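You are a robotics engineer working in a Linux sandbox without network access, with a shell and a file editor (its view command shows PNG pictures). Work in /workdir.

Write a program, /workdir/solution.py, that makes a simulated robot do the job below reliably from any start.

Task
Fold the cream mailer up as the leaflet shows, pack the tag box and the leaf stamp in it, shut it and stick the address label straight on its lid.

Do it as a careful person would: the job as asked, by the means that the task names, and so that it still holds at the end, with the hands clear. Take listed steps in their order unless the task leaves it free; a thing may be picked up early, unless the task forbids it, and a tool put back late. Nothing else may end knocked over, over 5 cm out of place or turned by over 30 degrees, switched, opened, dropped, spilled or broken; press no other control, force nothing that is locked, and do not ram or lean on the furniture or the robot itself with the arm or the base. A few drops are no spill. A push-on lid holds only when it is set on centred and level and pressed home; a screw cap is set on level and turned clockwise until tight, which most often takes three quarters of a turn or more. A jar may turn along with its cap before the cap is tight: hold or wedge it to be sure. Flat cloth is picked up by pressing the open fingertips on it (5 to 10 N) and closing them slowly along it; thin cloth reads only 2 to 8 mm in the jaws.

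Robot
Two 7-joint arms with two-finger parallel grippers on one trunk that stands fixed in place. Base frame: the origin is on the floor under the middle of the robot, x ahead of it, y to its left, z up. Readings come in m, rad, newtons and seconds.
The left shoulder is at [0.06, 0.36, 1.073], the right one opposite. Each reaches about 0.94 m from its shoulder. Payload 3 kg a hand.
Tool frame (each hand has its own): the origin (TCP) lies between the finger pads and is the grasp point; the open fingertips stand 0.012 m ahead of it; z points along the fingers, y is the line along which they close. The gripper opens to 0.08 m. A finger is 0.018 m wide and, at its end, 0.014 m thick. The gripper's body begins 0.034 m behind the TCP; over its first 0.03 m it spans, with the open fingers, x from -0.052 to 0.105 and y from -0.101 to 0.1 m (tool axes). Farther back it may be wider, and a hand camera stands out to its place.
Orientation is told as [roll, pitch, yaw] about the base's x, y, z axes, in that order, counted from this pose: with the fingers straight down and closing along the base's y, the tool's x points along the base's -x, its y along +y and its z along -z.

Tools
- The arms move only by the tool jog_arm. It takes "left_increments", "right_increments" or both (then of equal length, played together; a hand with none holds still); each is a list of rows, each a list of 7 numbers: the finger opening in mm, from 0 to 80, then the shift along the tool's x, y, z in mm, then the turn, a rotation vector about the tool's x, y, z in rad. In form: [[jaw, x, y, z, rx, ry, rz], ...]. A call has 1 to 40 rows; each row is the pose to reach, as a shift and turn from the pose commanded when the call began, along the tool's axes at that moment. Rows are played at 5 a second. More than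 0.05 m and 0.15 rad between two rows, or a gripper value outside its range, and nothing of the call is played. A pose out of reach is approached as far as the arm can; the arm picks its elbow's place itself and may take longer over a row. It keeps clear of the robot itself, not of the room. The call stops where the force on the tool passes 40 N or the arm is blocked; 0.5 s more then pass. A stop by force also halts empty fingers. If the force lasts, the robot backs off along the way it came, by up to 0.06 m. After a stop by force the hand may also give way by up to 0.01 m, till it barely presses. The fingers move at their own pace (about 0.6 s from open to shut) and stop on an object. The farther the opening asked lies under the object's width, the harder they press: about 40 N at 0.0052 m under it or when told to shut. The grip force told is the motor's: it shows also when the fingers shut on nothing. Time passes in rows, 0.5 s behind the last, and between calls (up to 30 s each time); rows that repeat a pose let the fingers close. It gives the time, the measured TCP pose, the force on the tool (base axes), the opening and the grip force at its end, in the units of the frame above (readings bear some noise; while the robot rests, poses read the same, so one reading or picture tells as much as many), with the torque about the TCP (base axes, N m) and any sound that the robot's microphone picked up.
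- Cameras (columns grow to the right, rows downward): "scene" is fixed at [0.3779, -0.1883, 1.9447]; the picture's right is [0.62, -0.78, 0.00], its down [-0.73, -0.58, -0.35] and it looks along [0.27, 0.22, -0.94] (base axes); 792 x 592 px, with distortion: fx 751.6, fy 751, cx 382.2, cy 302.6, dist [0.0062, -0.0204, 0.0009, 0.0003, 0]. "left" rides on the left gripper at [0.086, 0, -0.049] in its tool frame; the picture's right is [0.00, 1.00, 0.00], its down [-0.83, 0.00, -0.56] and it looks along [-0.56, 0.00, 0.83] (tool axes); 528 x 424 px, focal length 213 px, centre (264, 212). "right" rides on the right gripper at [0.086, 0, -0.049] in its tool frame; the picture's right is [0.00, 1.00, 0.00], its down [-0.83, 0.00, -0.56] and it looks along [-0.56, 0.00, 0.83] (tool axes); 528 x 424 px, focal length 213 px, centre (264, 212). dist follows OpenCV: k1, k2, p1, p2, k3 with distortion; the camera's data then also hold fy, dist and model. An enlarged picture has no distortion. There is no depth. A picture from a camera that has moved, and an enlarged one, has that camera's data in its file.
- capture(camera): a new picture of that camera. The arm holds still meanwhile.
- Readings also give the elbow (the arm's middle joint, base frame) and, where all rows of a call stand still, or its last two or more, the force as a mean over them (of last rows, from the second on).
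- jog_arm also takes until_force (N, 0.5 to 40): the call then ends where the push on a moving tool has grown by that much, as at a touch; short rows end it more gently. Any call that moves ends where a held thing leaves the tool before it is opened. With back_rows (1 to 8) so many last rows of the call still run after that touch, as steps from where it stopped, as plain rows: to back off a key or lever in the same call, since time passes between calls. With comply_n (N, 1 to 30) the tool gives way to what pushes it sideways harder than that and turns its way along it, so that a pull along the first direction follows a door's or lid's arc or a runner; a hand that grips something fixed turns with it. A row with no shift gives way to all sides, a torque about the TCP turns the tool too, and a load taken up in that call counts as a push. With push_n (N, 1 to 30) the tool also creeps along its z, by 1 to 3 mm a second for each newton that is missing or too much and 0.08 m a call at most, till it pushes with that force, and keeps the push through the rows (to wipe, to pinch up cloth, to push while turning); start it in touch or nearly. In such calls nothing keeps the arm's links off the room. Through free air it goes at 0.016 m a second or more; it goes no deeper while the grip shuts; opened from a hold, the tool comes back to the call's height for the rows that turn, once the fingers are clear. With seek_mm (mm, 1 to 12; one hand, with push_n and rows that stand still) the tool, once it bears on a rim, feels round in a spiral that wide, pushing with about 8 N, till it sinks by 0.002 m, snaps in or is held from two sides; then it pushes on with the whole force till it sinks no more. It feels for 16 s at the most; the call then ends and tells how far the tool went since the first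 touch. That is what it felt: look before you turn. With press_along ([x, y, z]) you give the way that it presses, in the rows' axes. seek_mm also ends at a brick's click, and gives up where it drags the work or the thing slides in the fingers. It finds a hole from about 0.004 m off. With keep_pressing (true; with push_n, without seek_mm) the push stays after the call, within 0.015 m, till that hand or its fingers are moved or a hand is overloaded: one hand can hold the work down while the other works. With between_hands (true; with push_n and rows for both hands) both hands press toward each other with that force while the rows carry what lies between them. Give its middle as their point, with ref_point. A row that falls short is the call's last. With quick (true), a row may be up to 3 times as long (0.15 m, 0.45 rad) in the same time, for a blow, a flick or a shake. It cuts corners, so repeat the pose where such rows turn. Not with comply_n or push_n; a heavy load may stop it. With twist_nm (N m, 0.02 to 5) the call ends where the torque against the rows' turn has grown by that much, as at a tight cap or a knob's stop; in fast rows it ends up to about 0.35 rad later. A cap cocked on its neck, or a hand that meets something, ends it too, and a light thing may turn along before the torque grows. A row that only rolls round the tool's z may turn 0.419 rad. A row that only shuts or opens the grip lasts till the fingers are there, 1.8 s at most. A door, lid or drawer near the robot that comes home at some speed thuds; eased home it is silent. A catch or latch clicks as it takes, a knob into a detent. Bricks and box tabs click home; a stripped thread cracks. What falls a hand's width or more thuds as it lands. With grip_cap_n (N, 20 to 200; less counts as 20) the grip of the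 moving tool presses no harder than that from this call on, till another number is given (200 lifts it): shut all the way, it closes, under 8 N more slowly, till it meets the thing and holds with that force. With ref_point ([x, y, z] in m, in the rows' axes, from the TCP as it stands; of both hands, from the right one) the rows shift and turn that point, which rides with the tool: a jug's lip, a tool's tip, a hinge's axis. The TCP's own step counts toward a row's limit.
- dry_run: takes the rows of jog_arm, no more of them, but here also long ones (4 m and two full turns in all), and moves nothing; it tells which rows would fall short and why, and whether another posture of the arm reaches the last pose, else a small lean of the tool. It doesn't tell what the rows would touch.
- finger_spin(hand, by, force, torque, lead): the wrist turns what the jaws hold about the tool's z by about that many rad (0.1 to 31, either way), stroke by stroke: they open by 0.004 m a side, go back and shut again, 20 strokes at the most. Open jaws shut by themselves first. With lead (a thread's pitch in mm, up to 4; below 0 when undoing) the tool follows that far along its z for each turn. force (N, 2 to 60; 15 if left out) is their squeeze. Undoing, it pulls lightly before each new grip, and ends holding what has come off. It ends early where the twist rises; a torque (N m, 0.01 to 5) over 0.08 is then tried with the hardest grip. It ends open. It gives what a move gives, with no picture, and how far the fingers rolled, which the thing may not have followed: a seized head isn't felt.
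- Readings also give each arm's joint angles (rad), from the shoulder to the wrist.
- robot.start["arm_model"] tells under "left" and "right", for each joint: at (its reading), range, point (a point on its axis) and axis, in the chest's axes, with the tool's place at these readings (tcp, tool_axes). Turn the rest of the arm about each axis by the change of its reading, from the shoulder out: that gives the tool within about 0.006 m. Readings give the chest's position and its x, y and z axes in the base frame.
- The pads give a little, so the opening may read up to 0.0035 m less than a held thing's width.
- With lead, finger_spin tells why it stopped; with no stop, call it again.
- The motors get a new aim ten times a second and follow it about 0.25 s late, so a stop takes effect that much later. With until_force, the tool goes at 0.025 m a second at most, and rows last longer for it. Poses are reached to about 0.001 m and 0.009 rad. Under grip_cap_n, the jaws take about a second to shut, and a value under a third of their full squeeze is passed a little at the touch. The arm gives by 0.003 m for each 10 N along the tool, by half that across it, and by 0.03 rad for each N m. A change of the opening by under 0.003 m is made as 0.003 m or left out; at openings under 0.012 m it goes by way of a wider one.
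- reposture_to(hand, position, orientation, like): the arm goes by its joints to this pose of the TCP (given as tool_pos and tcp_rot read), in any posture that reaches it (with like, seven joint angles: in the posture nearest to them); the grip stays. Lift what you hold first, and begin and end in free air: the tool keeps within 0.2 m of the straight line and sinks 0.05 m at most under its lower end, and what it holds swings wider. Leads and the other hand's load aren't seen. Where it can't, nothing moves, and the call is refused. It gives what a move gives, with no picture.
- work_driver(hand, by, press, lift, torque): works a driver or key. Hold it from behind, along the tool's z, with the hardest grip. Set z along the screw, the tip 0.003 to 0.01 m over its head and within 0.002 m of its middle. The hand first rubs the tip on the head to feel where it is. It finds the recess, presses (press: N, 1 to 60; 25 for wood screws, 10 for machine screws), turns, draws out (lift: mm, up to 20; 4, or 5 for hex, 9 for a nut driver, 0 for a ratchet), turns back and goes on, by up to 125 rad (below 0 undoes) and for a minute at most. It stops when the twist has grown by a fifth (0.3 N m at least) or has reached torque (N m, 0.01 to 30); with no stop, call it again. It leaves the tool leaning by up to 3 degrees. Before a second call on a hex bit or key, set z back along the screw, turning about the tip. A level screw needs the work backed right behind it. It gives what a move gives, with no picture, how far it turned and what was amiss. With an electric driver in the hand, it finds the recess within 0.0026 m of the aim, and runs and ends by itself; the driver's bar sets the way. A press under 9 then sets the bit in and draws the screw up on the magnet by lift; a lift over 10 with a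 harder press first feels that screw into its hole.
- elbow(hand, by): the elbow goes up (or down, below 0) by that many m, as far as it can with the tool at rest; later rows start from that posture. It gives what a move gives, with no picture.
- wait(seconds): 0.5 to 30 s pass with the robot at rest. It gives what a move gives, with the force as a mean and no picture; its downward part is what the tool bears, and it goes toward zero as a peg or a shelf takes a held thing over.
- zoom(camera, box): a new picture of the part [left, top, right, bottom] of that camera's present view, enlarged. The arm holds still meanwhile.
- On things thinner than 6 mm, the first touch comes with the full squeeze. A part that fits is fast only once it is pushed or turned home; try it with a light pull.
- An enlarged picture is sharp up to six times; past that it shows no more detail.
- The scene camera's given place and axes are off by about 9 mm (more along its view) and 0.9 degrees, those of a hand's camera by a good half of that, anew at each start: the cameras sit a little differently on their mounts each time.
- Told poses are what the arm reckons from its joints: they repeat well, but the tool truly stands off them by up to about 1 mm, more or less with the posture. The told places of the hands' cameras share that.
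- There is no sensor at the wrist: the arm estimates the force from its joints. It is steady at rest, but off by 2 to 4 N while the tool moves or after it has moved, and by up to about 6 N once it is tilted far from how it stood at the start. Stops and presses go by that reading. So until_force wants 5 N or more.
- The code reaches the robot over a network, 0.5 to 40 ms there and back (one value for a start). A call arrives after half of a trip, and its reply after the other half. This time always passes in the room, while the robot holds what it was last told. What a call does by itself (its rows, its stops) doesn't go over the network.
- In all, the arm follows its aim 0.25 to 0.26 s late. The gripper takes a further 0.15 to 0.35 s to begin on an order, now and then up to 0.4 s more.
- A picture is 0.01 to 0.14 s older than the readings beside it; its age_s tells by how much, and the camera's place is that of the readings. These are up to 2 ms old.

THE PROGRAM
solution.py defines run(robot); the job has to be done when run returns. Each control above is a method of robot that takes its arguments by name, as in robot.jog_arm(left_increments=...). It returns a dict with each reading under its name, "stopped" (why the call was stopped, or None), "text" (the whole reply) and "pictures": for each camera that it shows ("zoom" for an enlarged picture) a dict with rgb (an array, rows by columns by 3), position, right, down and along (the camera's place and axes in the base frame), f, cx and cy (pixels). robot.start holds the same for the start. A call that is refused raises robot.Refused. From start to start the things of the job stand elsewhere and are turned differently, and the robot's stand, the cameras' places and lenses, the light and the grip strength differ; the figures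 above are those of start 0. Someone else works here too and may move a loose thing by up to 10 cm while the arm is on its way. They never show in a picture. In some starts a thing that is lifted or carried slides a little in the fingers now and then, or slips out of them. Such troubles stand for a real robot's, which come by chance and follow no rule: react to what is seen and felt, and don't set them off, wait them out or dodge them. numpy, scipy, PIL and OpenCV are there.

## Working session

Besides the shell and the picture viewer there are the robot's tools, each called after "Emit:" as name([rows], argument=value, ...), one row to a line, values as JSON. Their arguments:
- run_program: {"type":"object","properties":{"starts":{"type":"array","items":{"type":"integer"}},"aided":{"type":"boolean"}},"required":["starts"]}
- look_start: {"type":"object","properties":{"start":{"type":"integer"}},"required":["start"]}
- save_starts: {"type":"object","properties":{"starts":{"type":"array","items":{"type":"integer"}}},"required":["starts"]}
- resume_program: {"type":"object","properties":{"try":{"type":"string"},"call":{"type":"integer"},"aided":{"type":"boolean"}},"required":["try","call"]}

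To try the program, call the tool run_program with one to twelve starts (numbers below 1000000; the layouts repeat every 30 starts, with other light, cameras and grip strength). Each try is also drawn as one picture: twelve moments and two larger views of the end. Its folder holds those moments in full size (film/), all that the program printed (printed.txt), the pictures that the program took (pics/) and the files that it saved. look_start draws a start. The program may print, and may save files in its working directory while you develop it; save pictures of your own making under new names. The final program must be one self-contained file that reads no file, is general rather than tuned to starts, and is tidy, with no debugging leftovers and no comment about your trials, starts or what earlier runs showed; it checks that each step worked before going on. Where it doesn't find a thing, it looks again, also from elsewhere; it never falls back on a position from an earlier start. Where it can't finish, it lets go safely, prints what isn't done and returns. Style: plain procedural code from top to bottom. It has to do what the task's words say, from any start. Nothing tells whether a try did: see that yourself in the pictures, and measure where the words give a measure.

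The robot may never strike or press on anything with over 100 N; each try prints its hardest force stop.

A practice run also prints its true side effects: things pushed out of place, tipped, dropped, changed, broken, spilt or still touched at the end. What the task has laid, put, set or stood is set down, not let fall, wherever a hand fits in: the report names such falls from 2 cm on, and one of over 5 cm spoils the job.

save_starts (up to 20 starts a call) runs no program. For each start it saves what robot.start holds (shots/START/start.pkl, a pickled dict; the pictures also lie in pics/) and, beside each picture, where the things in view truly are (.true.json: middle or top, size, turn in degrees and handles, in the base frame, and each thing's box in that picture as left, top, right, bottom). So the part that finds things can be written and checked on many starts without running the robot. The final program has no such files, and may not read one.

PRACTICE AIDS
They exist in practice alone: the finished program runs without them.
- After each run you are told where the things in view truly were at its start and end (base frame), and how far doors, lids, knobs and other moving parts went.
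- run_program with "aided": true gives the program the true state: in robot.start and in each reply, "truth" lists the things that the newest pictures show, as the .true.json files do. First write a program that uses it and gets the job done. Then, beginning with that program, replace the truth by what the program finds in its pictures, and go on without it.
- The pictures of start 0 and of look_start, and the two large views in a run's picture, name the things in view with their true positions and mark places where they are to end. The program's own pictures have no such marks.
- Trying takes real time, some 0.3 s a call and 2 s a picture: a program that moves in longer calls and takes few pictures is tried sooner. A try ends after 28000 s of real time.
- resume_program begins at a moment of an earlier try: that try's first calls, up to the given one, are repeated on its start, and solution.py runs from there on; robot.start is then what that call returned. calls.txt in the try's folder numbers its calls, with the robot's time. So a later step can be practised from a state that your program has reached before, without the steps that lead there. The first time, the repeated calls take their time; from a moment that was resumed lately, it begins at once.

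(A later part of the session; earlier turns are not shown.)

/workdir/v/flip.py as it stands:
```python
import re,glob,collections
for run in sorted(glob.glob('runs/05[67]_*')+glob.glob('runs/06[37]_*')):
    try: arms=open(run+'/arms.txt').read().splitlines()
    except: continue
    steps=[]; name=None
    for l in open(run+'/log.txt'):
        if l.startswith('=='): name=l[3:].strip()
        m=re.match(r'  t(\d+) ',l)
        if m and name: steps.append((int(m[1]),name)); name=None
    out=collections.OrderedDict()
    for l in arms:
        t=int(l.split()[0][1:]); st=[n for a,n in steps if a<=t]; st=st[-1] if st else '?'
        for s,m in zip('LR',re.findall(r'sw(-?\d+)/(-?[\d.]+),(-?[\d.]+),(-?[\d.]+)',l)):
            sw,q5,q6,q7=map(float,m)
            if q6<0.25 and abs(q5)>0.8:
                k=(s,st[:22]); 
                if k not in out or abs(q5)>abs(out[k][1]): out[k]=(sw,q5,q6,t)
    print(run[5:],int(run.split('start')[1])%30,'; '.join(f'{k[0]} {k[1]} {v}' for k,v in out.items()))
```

```bash
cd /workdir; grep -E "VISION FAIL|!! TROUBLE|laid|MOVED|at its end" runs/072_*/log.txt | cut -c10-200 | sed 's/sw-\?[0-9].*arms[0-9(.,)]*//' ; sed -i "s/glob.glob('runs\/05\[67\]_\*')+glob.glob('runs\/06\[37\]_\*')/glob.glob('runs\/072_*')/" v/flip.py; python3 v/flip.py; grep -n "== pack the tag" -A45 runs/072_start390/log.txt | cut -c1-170
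```

```text
start390/log.txt:!! TROUBLE the leaf stamp is not in the tray
start390/log.txt:!! TROUBLE the leaf stamp is not in the tray
start391/log.txt:laid [  1.6 -18.2  62.1] -0.5 1.0
start393/log.txt:laid [  0.3 -18.4  61.5] 0.5 1.0
start396/log.txt:laid [  1.8 -17.8  62.6] 0.5 1.0
start397/log.txt:laid [  1.4 -16.4  64.6] 0.3 0.97
start399/log.txt:laid [  2.9 -21.9  60.8] 0.7 1.0
start402/log.txt:look#52 l share 0.66 ('wing', 1)=96 err[ 5.8 -2.7  5.2] true 93 VISION FAIL
start402/log.txt:laid [  0.9 -21.3  62.5] -0.2 1.0
start403/log.txt:laid [  2.6 -18.   62. ] 0.3 1.0
start406/log.txt:laid [ -0.9 -18.2  61. ] 0.5 0.98
start407/log.txt:laid [  2.1 -17.6  62.7] -0.4 0.98
start414/log.txt:laid [  1.1 -18.   63.6] -0.1 0.99
start415/log.txt:!! TROUBLE the front wall does not stand
start415/log.txt:laid [ -0.5 -16.7  62.5] -0.4 0.96
072_start390 0 L stand the front wall u (8.0, -2.0, 0.2, 280)
072_start391 1 L raise the back wall an (-16.0, 1.8, 0.2, 505); L fold the right wing (9.0, -1.4, 0.2, 963); L shut the lid (-3.0, -1.1, 0.1, 1020)
072_start393 3 L fold the left front ea (-2.0, 1.0, 0.2, 454); R raise the back wall an (30.0, 1.1, 0.2, 518)
072_start396 6 L stand the front wall u (0.0, -1.7, 0.1, 281)
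072_start397 7 L square it up (2.0, 0.9, 0.2, 102); L stand the front wall u (13.0, -2.2, 0.2, 338)
072_start399 9 
072_start402 12 R raise the back wall an (30.0, 1.0, 0.2, 486)
072_start403 13 L slide it within reach (5.0, 0.9, 0.2, 19); L raise the back wall an (21.0, -1.5, 0.2, 474); L fold the right wing (-4.0, 1.2, 0.0, 812)
072_start406 16 L slide it within reach (5.0, 0.9, 0.2, 20)
072_start407 17 L stand the front wall u (0.0, -1.5, 0.1, 358)
072_start414 24 L stand the front wall u (10.0, -2.1, 0.2, 288)
072_start415 25 L slide it within reach (6.0, 1.0, 0.2, 18); L stand the front wall u (9.0, -1.7, 0.2, 692); L raise the back wall an (15.0, -1.4, 0.2, 823)
372:== pack the tag box
373-  t704 R[ 142 -355  253] e[-0.1 -0.6 -2. ] j80.0
374-  t705 R[ 142 -355  255] j80.0
375-  t706 R[ 142 -355  249] j80.0
376-  t707 R[ 225 -412  255] F[-2  3 -3] j80.0
377-  t708 R[ 225 -412  150] e[0.2 0.1 1.5] j80.0
378-thing#37 tag box [ 802.7 -265.6  766. ] -5.4 share 1.00 [ 0.7 -0.6  9. ] 175.0
379-  t712 R[ 225 -412   80] j74.0
380-  t715 R[ 225 -412   29] j74.0
381-  t717 R[ 225 -412   29] j46.6
382-  t719 R[ -15 -412  115] j46.6
383-  t723 R[-15  28 162] j46.6
384-look#38 r share 0.89  err[ 0.1 -1.   0.5] 
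385-  t725 R[ 0 27 47] j46.6
386-  t726 R[ 0 28 31] j46.6
387-  t728 R[ 0 28 32] j53.6
388-  t729 R[  0  27 114] j53.6
389-  t730 R[-16  28 162] j79.6
390-look#39 r share 0.88  err[ 0.4 -0.6  0.3] 
391-== pack the leaf stamp
392-  t735 R[ 142 -352  255] j79.6
393-  t735 R[ 142 -352  249] j79.6
394-  t737 R[ 236 -311  255] j79.6
395-  t738 R[ 236 -311  148] j79.6
396-thing#41 leaf stamp [ 811.4 -166.3  767. ] -1.7 share 0.97 [ 0.4 -1.3  9. ] 89.0
397-  t741 R[ 233 -311   80] j70.6
398-  t744 R[ 233 -311   30] j70.6
399-  t746 R[ 233 -311   30]
400-  t747 R[ 233 -311   30] j79.6
401-  t750 R[ 142 -353  255] j79.6
402-  t750 R[ 142 -353  249] j79.6
403-  t752 R[ 181 -308  255] j79.6
404-  t753 R[ 182 -309  149] j79.6
405-thing#43 leaf stamp [ 736.5 -164.6  767. ] -2.5 share 0.78 [ 0.5 -1.6  9. ] 88.0
406-  t756 R[ 147 -308   80] j70.8
407-  t758 R[ 147 -308   64] e[ 0.5 -0.2 34.2] ea1.3 j70.8 stopped in row 6 (right hand): the force on the tool changed by as much as was asked; the commanded pose now li
408-  t759 R[ 147 -308   65] j79.6
409-  t762 R[ 137 -352  255] e[-5.1  0.4 -0.1] ea1.2 j79.6
410-  t762 R[ 142 -352  256] j79.6
411-  t763 R[ 142 -353  249] j79.6
412-  t764 R[ 181 -308  255] j79.6
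413-  t766 R[ 181 -308  150] j79.6
414-thing#45 leaf stamp [ 736.9 -163.8  767. ] -2.6 share 0.78 [ 0.9 -0.8  9. ] 88.0
415-  t769 R[ 147 -307   80] j70.8
416-  t770 R[ 146 -307   67] e[-0.3  0.4 36.5] j70.8 stopped in row 5 (right hand): the force on the tool changed by as much as was asked; the commanded pose now lies on 
417-  t771 R[ 146 -307   67] j79.6
```

```bash
cd /workdir && grep -n "== stand the front" -A150 runs/072_start415/log.txt | grep -E "look#|# hold|floor|TROUBLE|stopped|reach|find#|==" | cut -c1-200 | head -70
```

```text
184:== stand the front wall up
196-look#33 l share 0.95 front=0 err[0.7 0.2 0.1] true 0
200-   floor 0.7 height 0.2 slack -5.36
202-# hold d[ 5.3 -0.9] dyaw -1.0 z0 tilt 0 F=45 Lbe=91 Rbe=91 Ri=40
205-  t364 L[-137   24  124] e[ 1.3  0.1 -0.6] j69.8 (rF[ 2 -2 22]) left hand out of reach, approached as far as the arm can: row 1
207-look#34 l share 1.00 front=21 err[ 0.7  0.3 -0. ] true 21
213-  t382 L[-60  -4  58] e[-32.4   0.3  21.8] ea7.6 (rF[-5 -4 23]) sw-98/2.1,1.3,-0.7 sw23/0.1,0.7,-2.4 arms159(3.9,3.9) GAP11 left hand out of reach, approached as far as the arm can: row 19 (row 19
214-  t383 L[-60  -4  58] (rF[-5 -4 23]) left hand out of reach, approached as far as the arm can: row 1
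215-  t384 L[-60  -4  58] e[-32.7   0.2  21.9] ea7.5 (rF[-5 -4 23]) sw-98/2.1,1.3,-0.7 sw23/0.1,0.7,-2.4 arms159(3.9,3.9) GAP11 left hand out of reach, approached as far as the arm can: row 1 (row 1: 
216-  t384 L[-60  -4  58] (rF[-5 -4 23]) left hand out of reach, approached as far as the arm can: row 1
217-  t385 L[-60  -4  58] e[-32.7   0.2  21.9] ea7.5 (rF[-5 -4 23]) sw-98/2.1,1.3,-0.7 sw23/0.1,0.7,-2.4 arms159(3.9,3.9) GAP11 left hand out of reach, approached as far as the arm can: row 1 (row 1: 
218-  t386 L[-60  -4  58] (rF[-5 -4 23]) left hand out of reach, approached as far as the arm can: row 1
219-  t387 L[-60  -4  58] e[-32.7   0.2  21.9] ea7.5 (rF[-5 -4 23]) sw-98/2.1,1.3,-0.7 sw23/0.1,0.7,-2.4 arms159(3.9,3.9) GAP11 left hand out of reach, approached as far as the arm can: row 1 (row 1: 
220-  t387 L[-60  -4  58] (rF[-5 -4 23]) left hand out of reach, approached as far as the arm can: row 1
221-  t388 L[-60  -4  58] e[-32.7   0.2  21.9] ea7.5 (rF[-5 -4 23]) sw-98/2.1,1.3,-0.7 sw23/0.1,0.7,-2.4 arms159(3.9,3.9) GAP11 left hand out of reach, approached as far as the arm can: row 1 (row 1: 
222-# hold d[-0.8  0.7] dyaw -0.6 z0 tilt 0 F=106 Lbe=91 Rbe=91 Ri=40
223-  t403 L[-60  -4  58] e[ 43.1   0.2 -24.9] ea4.8 (rF[-5 -4 23]) sw-98/2.1,1.3,-0.7 sw23/0.1,0.7,-2.4 arms160(3.9,3.9) left hand out of reach, approached as far as the arm can: row 1 (row 1: the ar
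224-  t404 L[-60  -4  58] (rF[-5 -4 22]) left hand out of reach, approached as far as the arm can: row 1
225-  t405 L[-60  -4  58] e[ 43.1   0.2 -24.9] ea4.8 (rF[-5 -4 23]) sw-98/2.1,1.3,-0.7 sw23/0.1,0.7,-2.4 arms160(3.9,3.9) left hand out of reach, approached as far as the arm can: row 1 (row 1: the ar
226-  t406 L[-60  -4  58] (rF[-5 -4 23]) left hand out of reach, approached as far as the arm can: row 1
227-  t406 L[-60  -4  58] e[ 43.1   0.2 -24.9] ea4.8 (rF[-5 -4 23]) sw-98/2.1,1.3,-0.7 sw23/0.1,0.7,-2.4 arms160(3.9,3.9) left hand out of reach, approached as far as the arm can: row 1 (row 1: the ar
228-  t407 L[-60  -4  58] (rF[-5 -4 23]) left hand out of reach, approached as far as the arm can: row 1
229-  t408 L[-60  -4  58] e[ 43.1   0.2 -24.9] ea4.8 (rF[-5 -4 23]) sw-98/2.1,1.3,-0.7 sw23/0.1,0.7,-2.4 arms160(3.9,3.9) left hand out of reach, approached as far as the arm can: row 1 (row 1: the ar
230-  t409 L[-60  -4  58] (rF[-5 -4 22]) left hand out of reach, approached as far as the arm can: row 1
231-  t410 L[-60  -4  58] e[ 43.1   0.2 -24.9] ea4.8 (rF[-5 -4 23]) sw-98/2.1,1.3,-0.7 sw23/0.1,0.7,-2.4 arms160(3.9,3.9) left hand out of reach, approached as far as the arm can: row 1 (row 1: the ar
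232-  t410 L[-60  -4  71] e[ 40.2 -74.4 -58.5] ea91.6 (rF[-5 -4 22]) sw-99/2.1,1.3,-0.7 sw23/0.1,0.7,-2.4 arms163(3.9,3.9) left hand out of reach, approached as far as the arm can: row 1 (row 1: the a
233-  t411 L[-60  -4  71] (rF[-5 -4 23]) left hand out of reach, approached as far as the arm can: row 1
234-  t412 L[-60  -4  72] e[ 39.8 -73.9 -57.8] ea91.6 (rF[-5 -4 22]) sw-99/2.1,1.3,-0.7 sw23/0.1,0.7,-2.4 arms164(3.9,3.9) left hand out of reach, approached as far as the arm can: row 1 (row 1: the a
235-  t413 L[-60  -4  72] (rF[-5 -4 23]) left hand out of reach, approached as far as the arm can: row 1
236-  t413 L[-60  -4  72] e[ 39.8 -74.  -57.8] ea91.6 (rF[-5 -4 22]) sw-99/2.1,1.3,-0.7 sw23/0.1,0.7,-2.4 arms164(3.9,3.9) left hand out of reach, approached as far as the arm can: row 1 (row 1: the a
237-  t414 L[-60  -4  72] (rF[-5 -4 23]) left hand out of reach, approached as far as the arm can: row 1
238-  t415 L[-60  -4  72] e[ 39.8 -74.  -57.8] ea91.6 (rF[-5 -4 22]) sw-99/2.1,1.3,-0.7 sw23/0.1,0.7,-2.4 arms163(3.9,3.9) left hand out of reach, approached as far as the arm can: row 1 (row 1: the a
239-  t416 L[-60  -4  72] (rF[-5 -4 22]) left hand out of reach, approached as far as the arm can: row 1
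240-  t416 L[-60  -4  72] e[ 39.8 -74.  -57.8] ea91.6 (rF[-5 -4 22]) sw-99/2.1,1.3,-0.7 sw23/0.1,0.7,-2.4 arms163(3.9,3.9) left hand out of reach, approached as far as the arm can: row 1 (row 1: the a
243-look#35 l share 0.78 front=61 err[ 0.7 -0.7 -0.1] true 62
249-  t443 L[-60  -4  58] e[-32.4   0.1  21.8] ea7.5 (rF[-5 -8 23]) sw-99/2.2,1.3,-0.7 sw22/0.2,0.7,-2.4 arms158(3.9,3.9) GAP11 left hand out of reach, approached as far as the arm can: row 19 (row 19
250-  t444 L[-60  -4  58] (rF[-5 -8 22]) left hand out of reach, approached as far as the arm can: row 1
251-  t445 L[-60  -4  58] e[-32.4   0.1  21.8] ea7.5 (rF[-5 -8 22]) sw-99/2.2,1.3,-0.7 sw22/0.2,0.7,-2.4 arms159(3.9,3.9) GAP11 left hand out of reach, approached as far as the arm can: row 1 (row 1: 
252-  t446 L[-60  -4  58] (rF[-5 -8 22]) left hand out of reach, approached as far as the arm can: row 1
253-  t446 L[-60  -4  58] e[-32.4   0.2  21.8] ea7.5 (rF[-5 -8 22]) sw-99/2.2,1.3,-0.7 sw22/0.2,0.7,-2.4 arms159(3.9,3.9) GAP11 left hand out of reach, approached as far as the arm can: row 1 (row 1: 
254-  t447 L[-60  -4  58] (rF[-5 -8 22]) left hand out of reach, approached as far as the arm can: row 1
255-  t448 L[-60  -4  58] e[-32.4   0.2  21.8] ea7.5 (rF[-5 -8 22]) sw-99/2.2,1.3,-0.7 sw22/0.2,0.7,-2.4 arms159(3.9,3.9) GAP11 left hand out of reach, approached as far as the arm can: row 1 (row 1: 
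256-  t449 L[-60  -4  58] (rF[-5 -8 22]) left hand out of reach, approached as far as the arm can: row 1
257-  t450 L[-60  -4  58] e[-32.4   0.2  21.8] ea7.5 (rF[-5 -8 22]) sw-99/2.2,1.3,-0.7 sw22/0.2,0.7,-2.4 arms159(3.9,3.9) GAP11 left hand out of reach, approached as far as the arm can: row 1 (row 1: 
258-# hold d[-0.6 -0.3] dyaw 0.1 z0 tilt 0 F=106 Lbe=91 Rbe=91 Ri=40
259-  t465 L[-60  -4  58] e[ 43.3   0.2 -24.9] ea4.8 (rF[-4 -8 22]) sw-99/2.2,1.3,-0.7 sw22/0.2,0.7,-2.4 arms159(3.9,3.9) left hand out of reach, approached as far as the arm can: row 1 (row 1: the ar
260-  t466 L[-60  -4  58] (rF[-4 -8 22]) left hand out of reach, approached as far as the arm can: row 1
261-  t466 L[-60  -4  58] e[ 43.3   0.2 -24.9] ea4.8 (rF[-4 -8 22]) sw-99/2.2,1.3,-0.7 sw22/0.2,0.7,-2.4 arms159(3.9,3.9) left hand out of reach, approached as far as the arm can: row 1 (row 1: the ar
262-  t467 L[-60  -4  58] (rF[-5 -8 22]) left hand out of reach, approached as far as the arm can: row 1
263-  t468 L[-60  -4  58] e[ 43.2   0.2 -24.9] ea4.8 (rF[-5 -9 23]) sw-99/2.2,1.3,-0.7 sw22/0.2,0.7,-2.4 arms158(3.9,3.9) left hand out of reach, approached as far as the arm can: row 1 (row 1: the ar
264-  t469 L[-60  -4  58] (rF[-5 -8 23]) left hand out of reach, approached as far as the arm can: row 1
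265-  t469 L[-60  -4  58] e[ 43.3   0.2 -24.9] ea4.8 (rF[-5 -8 22]) sw-99/2.2,1.3,-0.7 sw22/0.2,0.7,-2.4 arms158(3.9,3.9) left hand out of reach, approached as far as the arm can: row 1 (row 1: the ar
266-  t470 L[-60  -4  58] (rF[-5 -8 23]) left hand out of reach, approached as far as the arm can: row 1
267-  t471 L[-60  -4  58] e[ 43.3   0.2 -24.9] ea4.8 (rF[-5 -9 23]) sw-99/2.2,1.3,-0.7 sw22/0.2,0.7,-2.4 arms158(3.9,3.9) left hand out of reach, approached as far as the arm can: row 1 (row 1: the ar
268-  t472 L[-60  -4  58] e[ 39.9 -73.8 -72.1] ea91.7 (rF[-5 -8 23]) sw-99/2.2,1.3,-0.7 sw22/0.2,0.7,-2.4 arms158(3.9,3.9) left hand out of reach, approached as far as the arm can: row 1 (row 1: the a
269-  t472 L[-60  -4  58] (rF[-5 -8 23]) left hand out of reach, approached as far as the arm can: row 1
270-  t473 L[-60  -4  58] e[ 39.9 -73.8 -72.1] ea91.7 (rF[-5 -8 23]) sw-99/2.2,1.3,-0.7 sw22/0.2,0.7,-2.4 arms158(3.9,3.9) left hand out of reach, approached as far as the arm can: row 1 (row 1: the a
271-  t474 L[-60  -4  58] (rF[-5 -8 23]) left hand out of reach, approached as far as the arm can: row 1
272-  t475 L[-60  -4  58] e[ 39.9 -73.8 -72.1] ea91.7 (rF[-5 -8 22]) sw-99/2.2,1.3,-0.7 sw22/0.2,0.7,-2.4 arms158(3.9,3.9) left hand out of reach, approached as far as the arm can: row 1 (row 1: the a
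273-  t476 L[-60  -4  58] (rF[-5 -8 22]) left hand out of reach, approached as far as the arm can: row 1
274-  t476 L[-60  -4  58] e[ 39.9 -73.8 -72.1] ea91.7 (rF[-5 -8 22]) sw-99/2.2,1.3,-0.7 sw22/0.2,0.7,-2.4 arms158(3.9,3.9) left hand out of reach, approached as far as the arm can: row 1 (row 1: the a
275-  t477 L[-60  -4  58] (rF[-5 -8 23]) left hand out of reach, approached as far as the arm can: row 1
276-  t478 L[-60  -4  58] e[ 39.9 -73.8 -72.1] ea91.7 (rF[-5 -8 23]) sw-99/2.2,1.3,-0.7 sw22/0.2,0.7,-2.4 arms158(3.9,3.9) left hand out of reach, approached as far as the arm can: row 1 (row 1: the a
279-look#36 l share 0.78 front=62 err[-0.  -0.1 -0. ] true 62
285-  t504 L[-62  -4  58] e[-34.1  -0.5  21.7] ea7.9 (rF[-7 -5 23]) sw-98/2.1,1.3,-0.7 sw22/0.1,0.7,-2.4 arms160(3.9,3.9) GAP11 left hand out of reach, approached as far as the arm can: row 19 (row 19
286-  t505 L[-62  -4  58] (rF[-7 -5 23]) left hand out of reach, approached as far as the arm can: row 1
287-  t506 L[-62  -4  58] e[-34.2  -0.5  21.7] ea7.9 (rF[-7 -5 23]) sw-98/2.1,1.3,-0.7 sw22/0.1,0.7,-2.4 arms159(3.9,3.9) GAP11 left hand out of reach, approached as far as the arm can: row 1 (row 1: 
288-  t507 L[-62  -4  58] (rF[-7 -5 23]) left hand out of reach, approached as far as the arm can: row 1
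289-  t507 L[-62  -4  58] e[-34.2  -0.4  21.7] ea7.9 (rF[-7 -5 23]) sw-98/2.1,1.3,-0.7 sw22/0.1,0.7,-2.4 arms159(3.9,3.9) GAP11 left hand out of reach, approached as far as the arm can: row 1 (row 1: 
290-  t508 L[-62  -4  58] (rF[-7 -5 23]) left hand out of reach, approached as far as the arm can: row 1
```

```bash
cd /workdir && sed -n 184,213p runs/072_start415/log.txt | cut -c1-150; awk '{t=substr($1,2)+0; if (t>=325 && t<=383) printf "%s %s | ", $1, $2}' runs/072_start415/arms.txt; echo; for r in runs/072_*; do a=$(grep -n -A40 "== stand the front" $r/log.txt | grep -A3 "front=[12][0-9] " | sed -n 2p | awk '{print substr($2,2)}'); echo "## $r $(grep 'find#' $r/log.txt | tail -1 | cut -c24-45)";  awk -v a=$a '{t=substr($1,2)+0; if (t>=a-12 && t<=a+42 && $2!=last) printf "%d %s | ", t-a, $2; last=$2}' $r/arms.txt; echo; done
```

```text
== stand the front wall up
  t331 R[  11 -200  150] L[-45  25 149]
  t332 L[-45  24  18]
  t333 L[-45  24  17]
  t335 L[-45  25  15] e[0.2 0.8 2.7] F[-1  1 12]
  t336 L[-45  25  20]
  t338 L[-138   60  124] j70.1
  t341 R[ 10 -32 149]
  t342 R[ 10 -31 150] F[-3 -3  0]
  t343 R[ 10 -31  24]
  t345 R[ 10 -30  18] e[ 0.3  0.8 10.9] F[-6 -7 23]
  t346 L[-139   24  125] j70.1 (rF[-6 -6 23])
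look#33 l share 0.95 front=0 err[0.7 0.2 0.1] true 0
  t349 L[-143   24   16] (rF[-6 -6 24])
  t350 L[-136   24   14] (rF[-6 -7 23])
  t353 L[-127   25   13] e[-4.6  0.9 -1. ] F[-11   5   3] (rF[ 0 -4 22])
   floor 0.7 height 0.2 slack -5.36
  t355 L[-107   25   54] e[-4.6  1.1 -0.5] F[-11   3   5] (rF[ 3 -1 21]) GAP12
# hold d[ 5.3 -0.9] dyaw -1.0 z0 tilt 0 F=45 Lbe=91 Rbe=91 Ri=40
  t360 L[-158   24   52] (rF[ 2 -2 22])
  t363 L[-137   23  124] j69.8 (rF[ 2 -2 22])
  t364 L[-137   24  124] e[ 1.3  0.1 -0.6] j69.8 (rF[ 2 -2 22]) left hand out of reach, approached as far as the arm can: row 1
  t365 L[-137   24  125] j69.8 (rF[ 2 -2 22])
look#34 l share 1.00 front=21 err[ 0.7  0.3 -0. ] true 21
  t367 R[  3 -30  24]
  t368 R[ 12 -33  30]
  t369 R[ 12 -33  24] F[-3 -1  3]
  t370 R[ 13 -33  18] e[ 0.4  0.2 11.1] F[-6 -6 23]
  t376 L[-132   -4   16] (rF[-5 -6 24])
  t382 L[-60  -4  58] e[-32.4   0.3  21.8] ea7.6 (rF[-5 -4 23]) sw-98/2.1,1.3,-0.7 sw23/0.1,0.7,-2.4 arms159(3.9,3.9) GAP11 left hand out of reach, ap
t325 sw12/0.8,0.3,-2.4 | t327 sw11/0.8,0.3,-2.4 | t331 sw-3/0.1,0.5,-1.5 | t332 sw5/-0.6,0.2,-1.0 | t333 sw5/-0.6,0.1,-1.0 | t335 sw5/-0.6,0.1,-1.0 | t336 sw5/-0.6,0.2,-1.0 | t338 sw-8/0.4,0.4,-1.7 | t341 sw-8/0.4,0.4,-1.7 | t342 sw-8/0.4,0.4,-1.7 | t343 sw-8/0.4,0.4,-1.7 | t345 sw-8/0.4,0.4,-1.7 | t346 sw-9/0.4,0.4,-1.6 | t349 sw-1/-1.1,-0.0,-0.6 | t350 sw-0/-1.1,-0.0,-0.6 | t353 sw1/-1.0,0.0,-0.6 | t355 sw5/-0.6,0.2,-1.0 | t360 sw3/-0.7,0.1,-0.9 | t363 sw-11/0.5,0.4,-1.7 | t364 sw-4/0.2,0.4,-1.5 | t365 sw-4/0.2,0.4,-1.5 | t367 sw-4/0.2,0.4,-1.5 | t368 sw-4/0.2,0.4,-1.5 | t369 sw-4/0.2,0.4,-1.5 | t370 sw-4/0.2,0.4,-1.5 | t376 sw-43/2.0,0.6,-1.1 | t382 sw-98/2.1,1.3,-0.7 | t383 sw-98/2.1,1.3,-0.7 | 
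## runs/072_start390  [576.1 145. ] 0.8 [0.
-10 sw12/-0.9,0.3,-0.6 | -8 sw13/-0.7,0.4,-0.8 | -3 sw10/-0.7,0.3,-0.7 | -2 sw1/-0.0,0.4,-1.2 | 8 sw1/-1.6,0.1,1.7 | 13 sw8/-2.0,0.2,2.1 | 30 sw6/-1.1,0.1,1.3 | 34 sw7/-0.3,0.5,-1.2 | 36 sw6/-0.3,0.5,-1.2 | 40 sw7/-0.3,0.5,-1.2 | 41 sw6/-0.3,0.5,-1.2 | 
## runs/072_start391  [522.5 226.7] -1.7 [-
-11 sw2/-0.7,0.1,-0.8 | -9 sw5/-0.5,0.2,-1.0 | -4 sw3/-0.5,0.1,-0.9 | -2 sw-7/0.3,0.4,-1.5 | 9 sw-12/-0.4,-0.3,0.7 | 14 sw-25/-0.5,-0.5,0.9 | 31 sw-7/-0.7,-0.1,0.9 | 35 sw13/-0.5,0.5,-1.1 | 42 sw12/-0.5,0.5,-1.1 | 
## runs/072_start393  [467.6 146.7] -2.4 [-
-11 sw-0/-0.4,-0.0,-0.7 | -9 sw2/-0.3,0.2,-0.9 | -4 sw1/-0.4,0.1,-0.7 | -2 sw-4/0.2,0.4,-1.2 | 9 sw-14/-0.3,-0.3,1.0 | 15 sw-26/-0.3,-0.5,1.0 | 32 sw-10/-0.4,-0.1,0.9 | 36 sw-0/0.0,0.4,-1.2 | 
## runs/072_start396  [519.9 145.9] -2.0 [ 
-10 sw2/-0.5,0.1,-0.8 | -8 sw4/-0.3,0.2,-0.9 | -3 sw3/-0.4,0.1,-0.8 | -2 sw-2/0.1,0.4,-1.2 | 8 sw0/-1.7,0.1,2.0 | 14 sw16/-2.0,0.4,2.1 | 16 sw18/-2.0,0.4,2.1 | 33 sw11/-1.4,0.2,1.6 | 37 sw-2/0.1,0.4,-1.3 | 
## runs/072_start397  [555.5 240.9] -1.9 [ 
-12 sw4/-0.6,0.1,-1.0 | -10 sw6/-0.4,0.2,-1.1 | -5 sw4/-0.5,0.2,-1.1 | -3 sw-2/0.1,0.4,-1.5 | 0 sw-3/0.1,0.4,-1.5 | 8 sw-0/-1.9,0.0,2.0 | 14 sw13/-2.2,0.2,2.1 | 31 sw6/-1.3,0.1,1.3 | 34 sw0/-0.0,0.4,-1.5 | 35 sw1/-0.0,0.4,-1.5 | 
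## runs/072_start399  [504.3 192.7] 2.8 [-0
-11 sw1/-0.5,0.0,-0.7 | -9 sw4/-0.3,0.2,-0.9 | -4 sw2/-0.4,0.1,-0.8 | -2 sw-4/0.2,0.4,-1.2 | 7 sw16/-1.9,0.3,2.0 | 13 sw26/-2.1,0.5,2.1 | 30 sw15/-1.5,0.3,1.7 | 34 sw34/-1.0,0.7,-0.6 | 
## runs/072_start402  [492.3 183.8] -2.9 [-
-12 sw2/-0.7,0.0,-0.6 | -10 sw5/-0.5,0.2,-0.9 | -5 sw3/-0.5,0.1,-0.8 | -3 sw-9/0.4,0.4,-1.5 | 9 sw-14/-0.4,-0.3,0.8 | 15 sw-25/-0.4,-0.5,0.9 | 32 sw-8/-0.5,-0.1,0.9 | 36 sw42/-1.1,0.8,-0.6 | 
## runs/072_start403  [520.8 293.7] -1.5 [-
-11 sw0/-0.5,0.0,-1.1 | -8 sw3/-0.4,0.2,-1.2 | -3 sw2/-0.4,0.1,-1.2 | -2 sw-6/0.3,0.4,-1.7 | 8 sw10/0.5,-0.4,-0.3 | 13 sw10/0.4,-0.6,-0.3 | 30 sw2/0.6,-0.2,-0.3 | 35 sw27/-0.9,0.6,-1.0 | 36 sw26/-0.9,0.6,-1.0 | 
## runs/072_start406  [522.7 286.5] 1.2 [-1
-10 sw1/-0.7,0.0,-0.9 | -8 sw5/-0.5,0.2,-1.1 | -3 sw3/-0.5,0.1,-1.0 | -2 sw-7/0.3,0.4,-1.6 | 8 sw-16/-0.6,-0.4,0.8 | 14 sw-26/-0.5,-0.6,0.9 | 16 sw-27/-0.5,-0.6,0.9 | 33 sw-7/-0.8,-0.1,0.9 | 37 sw18/-0.7,0.5,-1.1 | 38 sw20/-0.7,0.5,-1.1 | 
## runs/072_start407  [566.4 186.6] 2.5 [-0
-8 sw10/-0.6,0.3,-0.8 | -3 sw7/-0.6,0.2,-0.7 | -2 sw0/-0.0,0.4,-1.1 | 9 sw0/-1.5,0.1,1.8 | 14 sw11/-2.0,0.3,2.1 | 31 sw7/-1.2,0.2,1.4 | 35 sw8/-0.3,0.5,-1.1 | 
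## runs/072_start414  [574.6 239. ] -1.2 [-
-10 sw9/-0.8,0.2,-0.8 | -8 sw11/-0.6,0.3,-0.9 | -3 sw8/-0.6,0.2,-0.9 | -2 sw-2/0.1,0.4,-1.4 | 8 sw-2/-1.7,-0.0,1.8 | 13 sw10/-2.1,0.2,2.1 | 30 sw6/-1.2,0.1,1.2 | 34 sw8/-0.3,0.5,-1.3 | 40 sw7/-0.3,0.5,-1.3 | 
## runs/072_start415  [490.2 244.8] -2.8 [-
-12 sw5/-0.6,0.2,-1.0 | -7 sw3/-0.7,0.1,-0.9 | -4 sw-11/0.5,0.4,-1.7 | -3 sw-4/0.2,0.4,-1.5 | 9 sw-43/2.0,0.6,-1.1 | 15 sw-98/2.1,1.3,-0.7 | 
```

```bash
cd /workdir; ls; ls dev; wc -l dev/*.py; cat dev/mk.sh; cat dev/final.py
```

```text
__pycache__
dev
pics
runs
shots
solution.py
start0
v
aid.py
aided.py
aided_053.py
arms.py
debug.py
final.py
fold.py
fold_053.py
fold_056.py
fold_057.py
fold_063.py
fold_067.py
fold_old.py
kin.py
lg.sh
lib0.py
looks.py
mk.sh
model.py
model_056.py
model_057.py
model_dev.py
model_old.py
mont.py
motion.py
motion_057.py
motion_063.py
motion_067.py
off.py
reg.py
resid.py
see.py
see_056.py
see_057.py
see_063.py
see_067.py
sheet.py
stub.py
tv.py
vis.py
    25 dev/aid.py
    75 dev/aided.py
    62 dev/aided_053.py
    37 dev/arms.py
    85 dev/debug.py
    16 dev/final.py
   752 dev/fold.py
   503 dev/fold_053.py
   652 dev/fold_056.py
   679 dev/fold_057.py
   715 dev/fold_063.py
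   748 dev/fold_067.py
   407 dev/fold_old.py
    33 dev/kin.py
    49 dev/lib0.py
    15 dev/looks.py
   111 dev/model.py
   109 dev/model_056.py
   109 dev/model_057.py
     5 dev/model_dev.py
    41 dev/model_old.py
    14 dev/mont.py
   268 dev/motion.py
   237 dev/motion_057.py
   237 dev/motion_063.py
   245 dev/motion_067.py
    50 dev/off.py
    23 dev/reg.py
    23 dev/resid.py
   283 dev/see.py
   252 dev/see_056.py
   274 dev/see_057.py
   275 dev/see_063.py
   283 dev/see_067.py
    12 dev/sheet.py
    48 dev/stub.py
    15 dev/tv.py
    19 dev/vis.py
  7786 total
#!/bin/bash
# usage: mk.sh            -> whole program with logging and shadow checks
#        mk.sh - <<EOF body of run() EOF
cd /workdir; { cat dev/motion.py dev/model.py dev/see.py dev/fold.py dev/kin.py dev/debug.py dev/aided.py; if [ "$1" = - ]; then echo; echo; echo "def run(robot):"; echo "    begin(robot)"; sed 's/^/    /'; fi; } > solution.py; python3 -m py_compile solution.py
import re
head = '''"""Fold a mailer, pack the tag box and the leaf stamp in it, shut it and stick the address label on its lid.

The hand cameras fit a model of the mailer's panels to their pictures, which gives its place and the angle of
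each flap. One hand holds the work while the other folds. Card springs back, so a flap is folded well past
its angle, held there, and looked at again before the next step.
"""
'''
t = ''.join(open(f'/workdir/dev/{f}.py').read() for f in ('motion', 'model', 'see', 'fold'))
t = re.sub(r'(?m)^ *(log|trace)\(.*\n', '', t)
t = t.replace("""    except state['robot'].Refused:
        return
""", """    except state['robot'].Refused:
        pass
""")
open('/workdir/solution.py', 'w').write(head + t)
```

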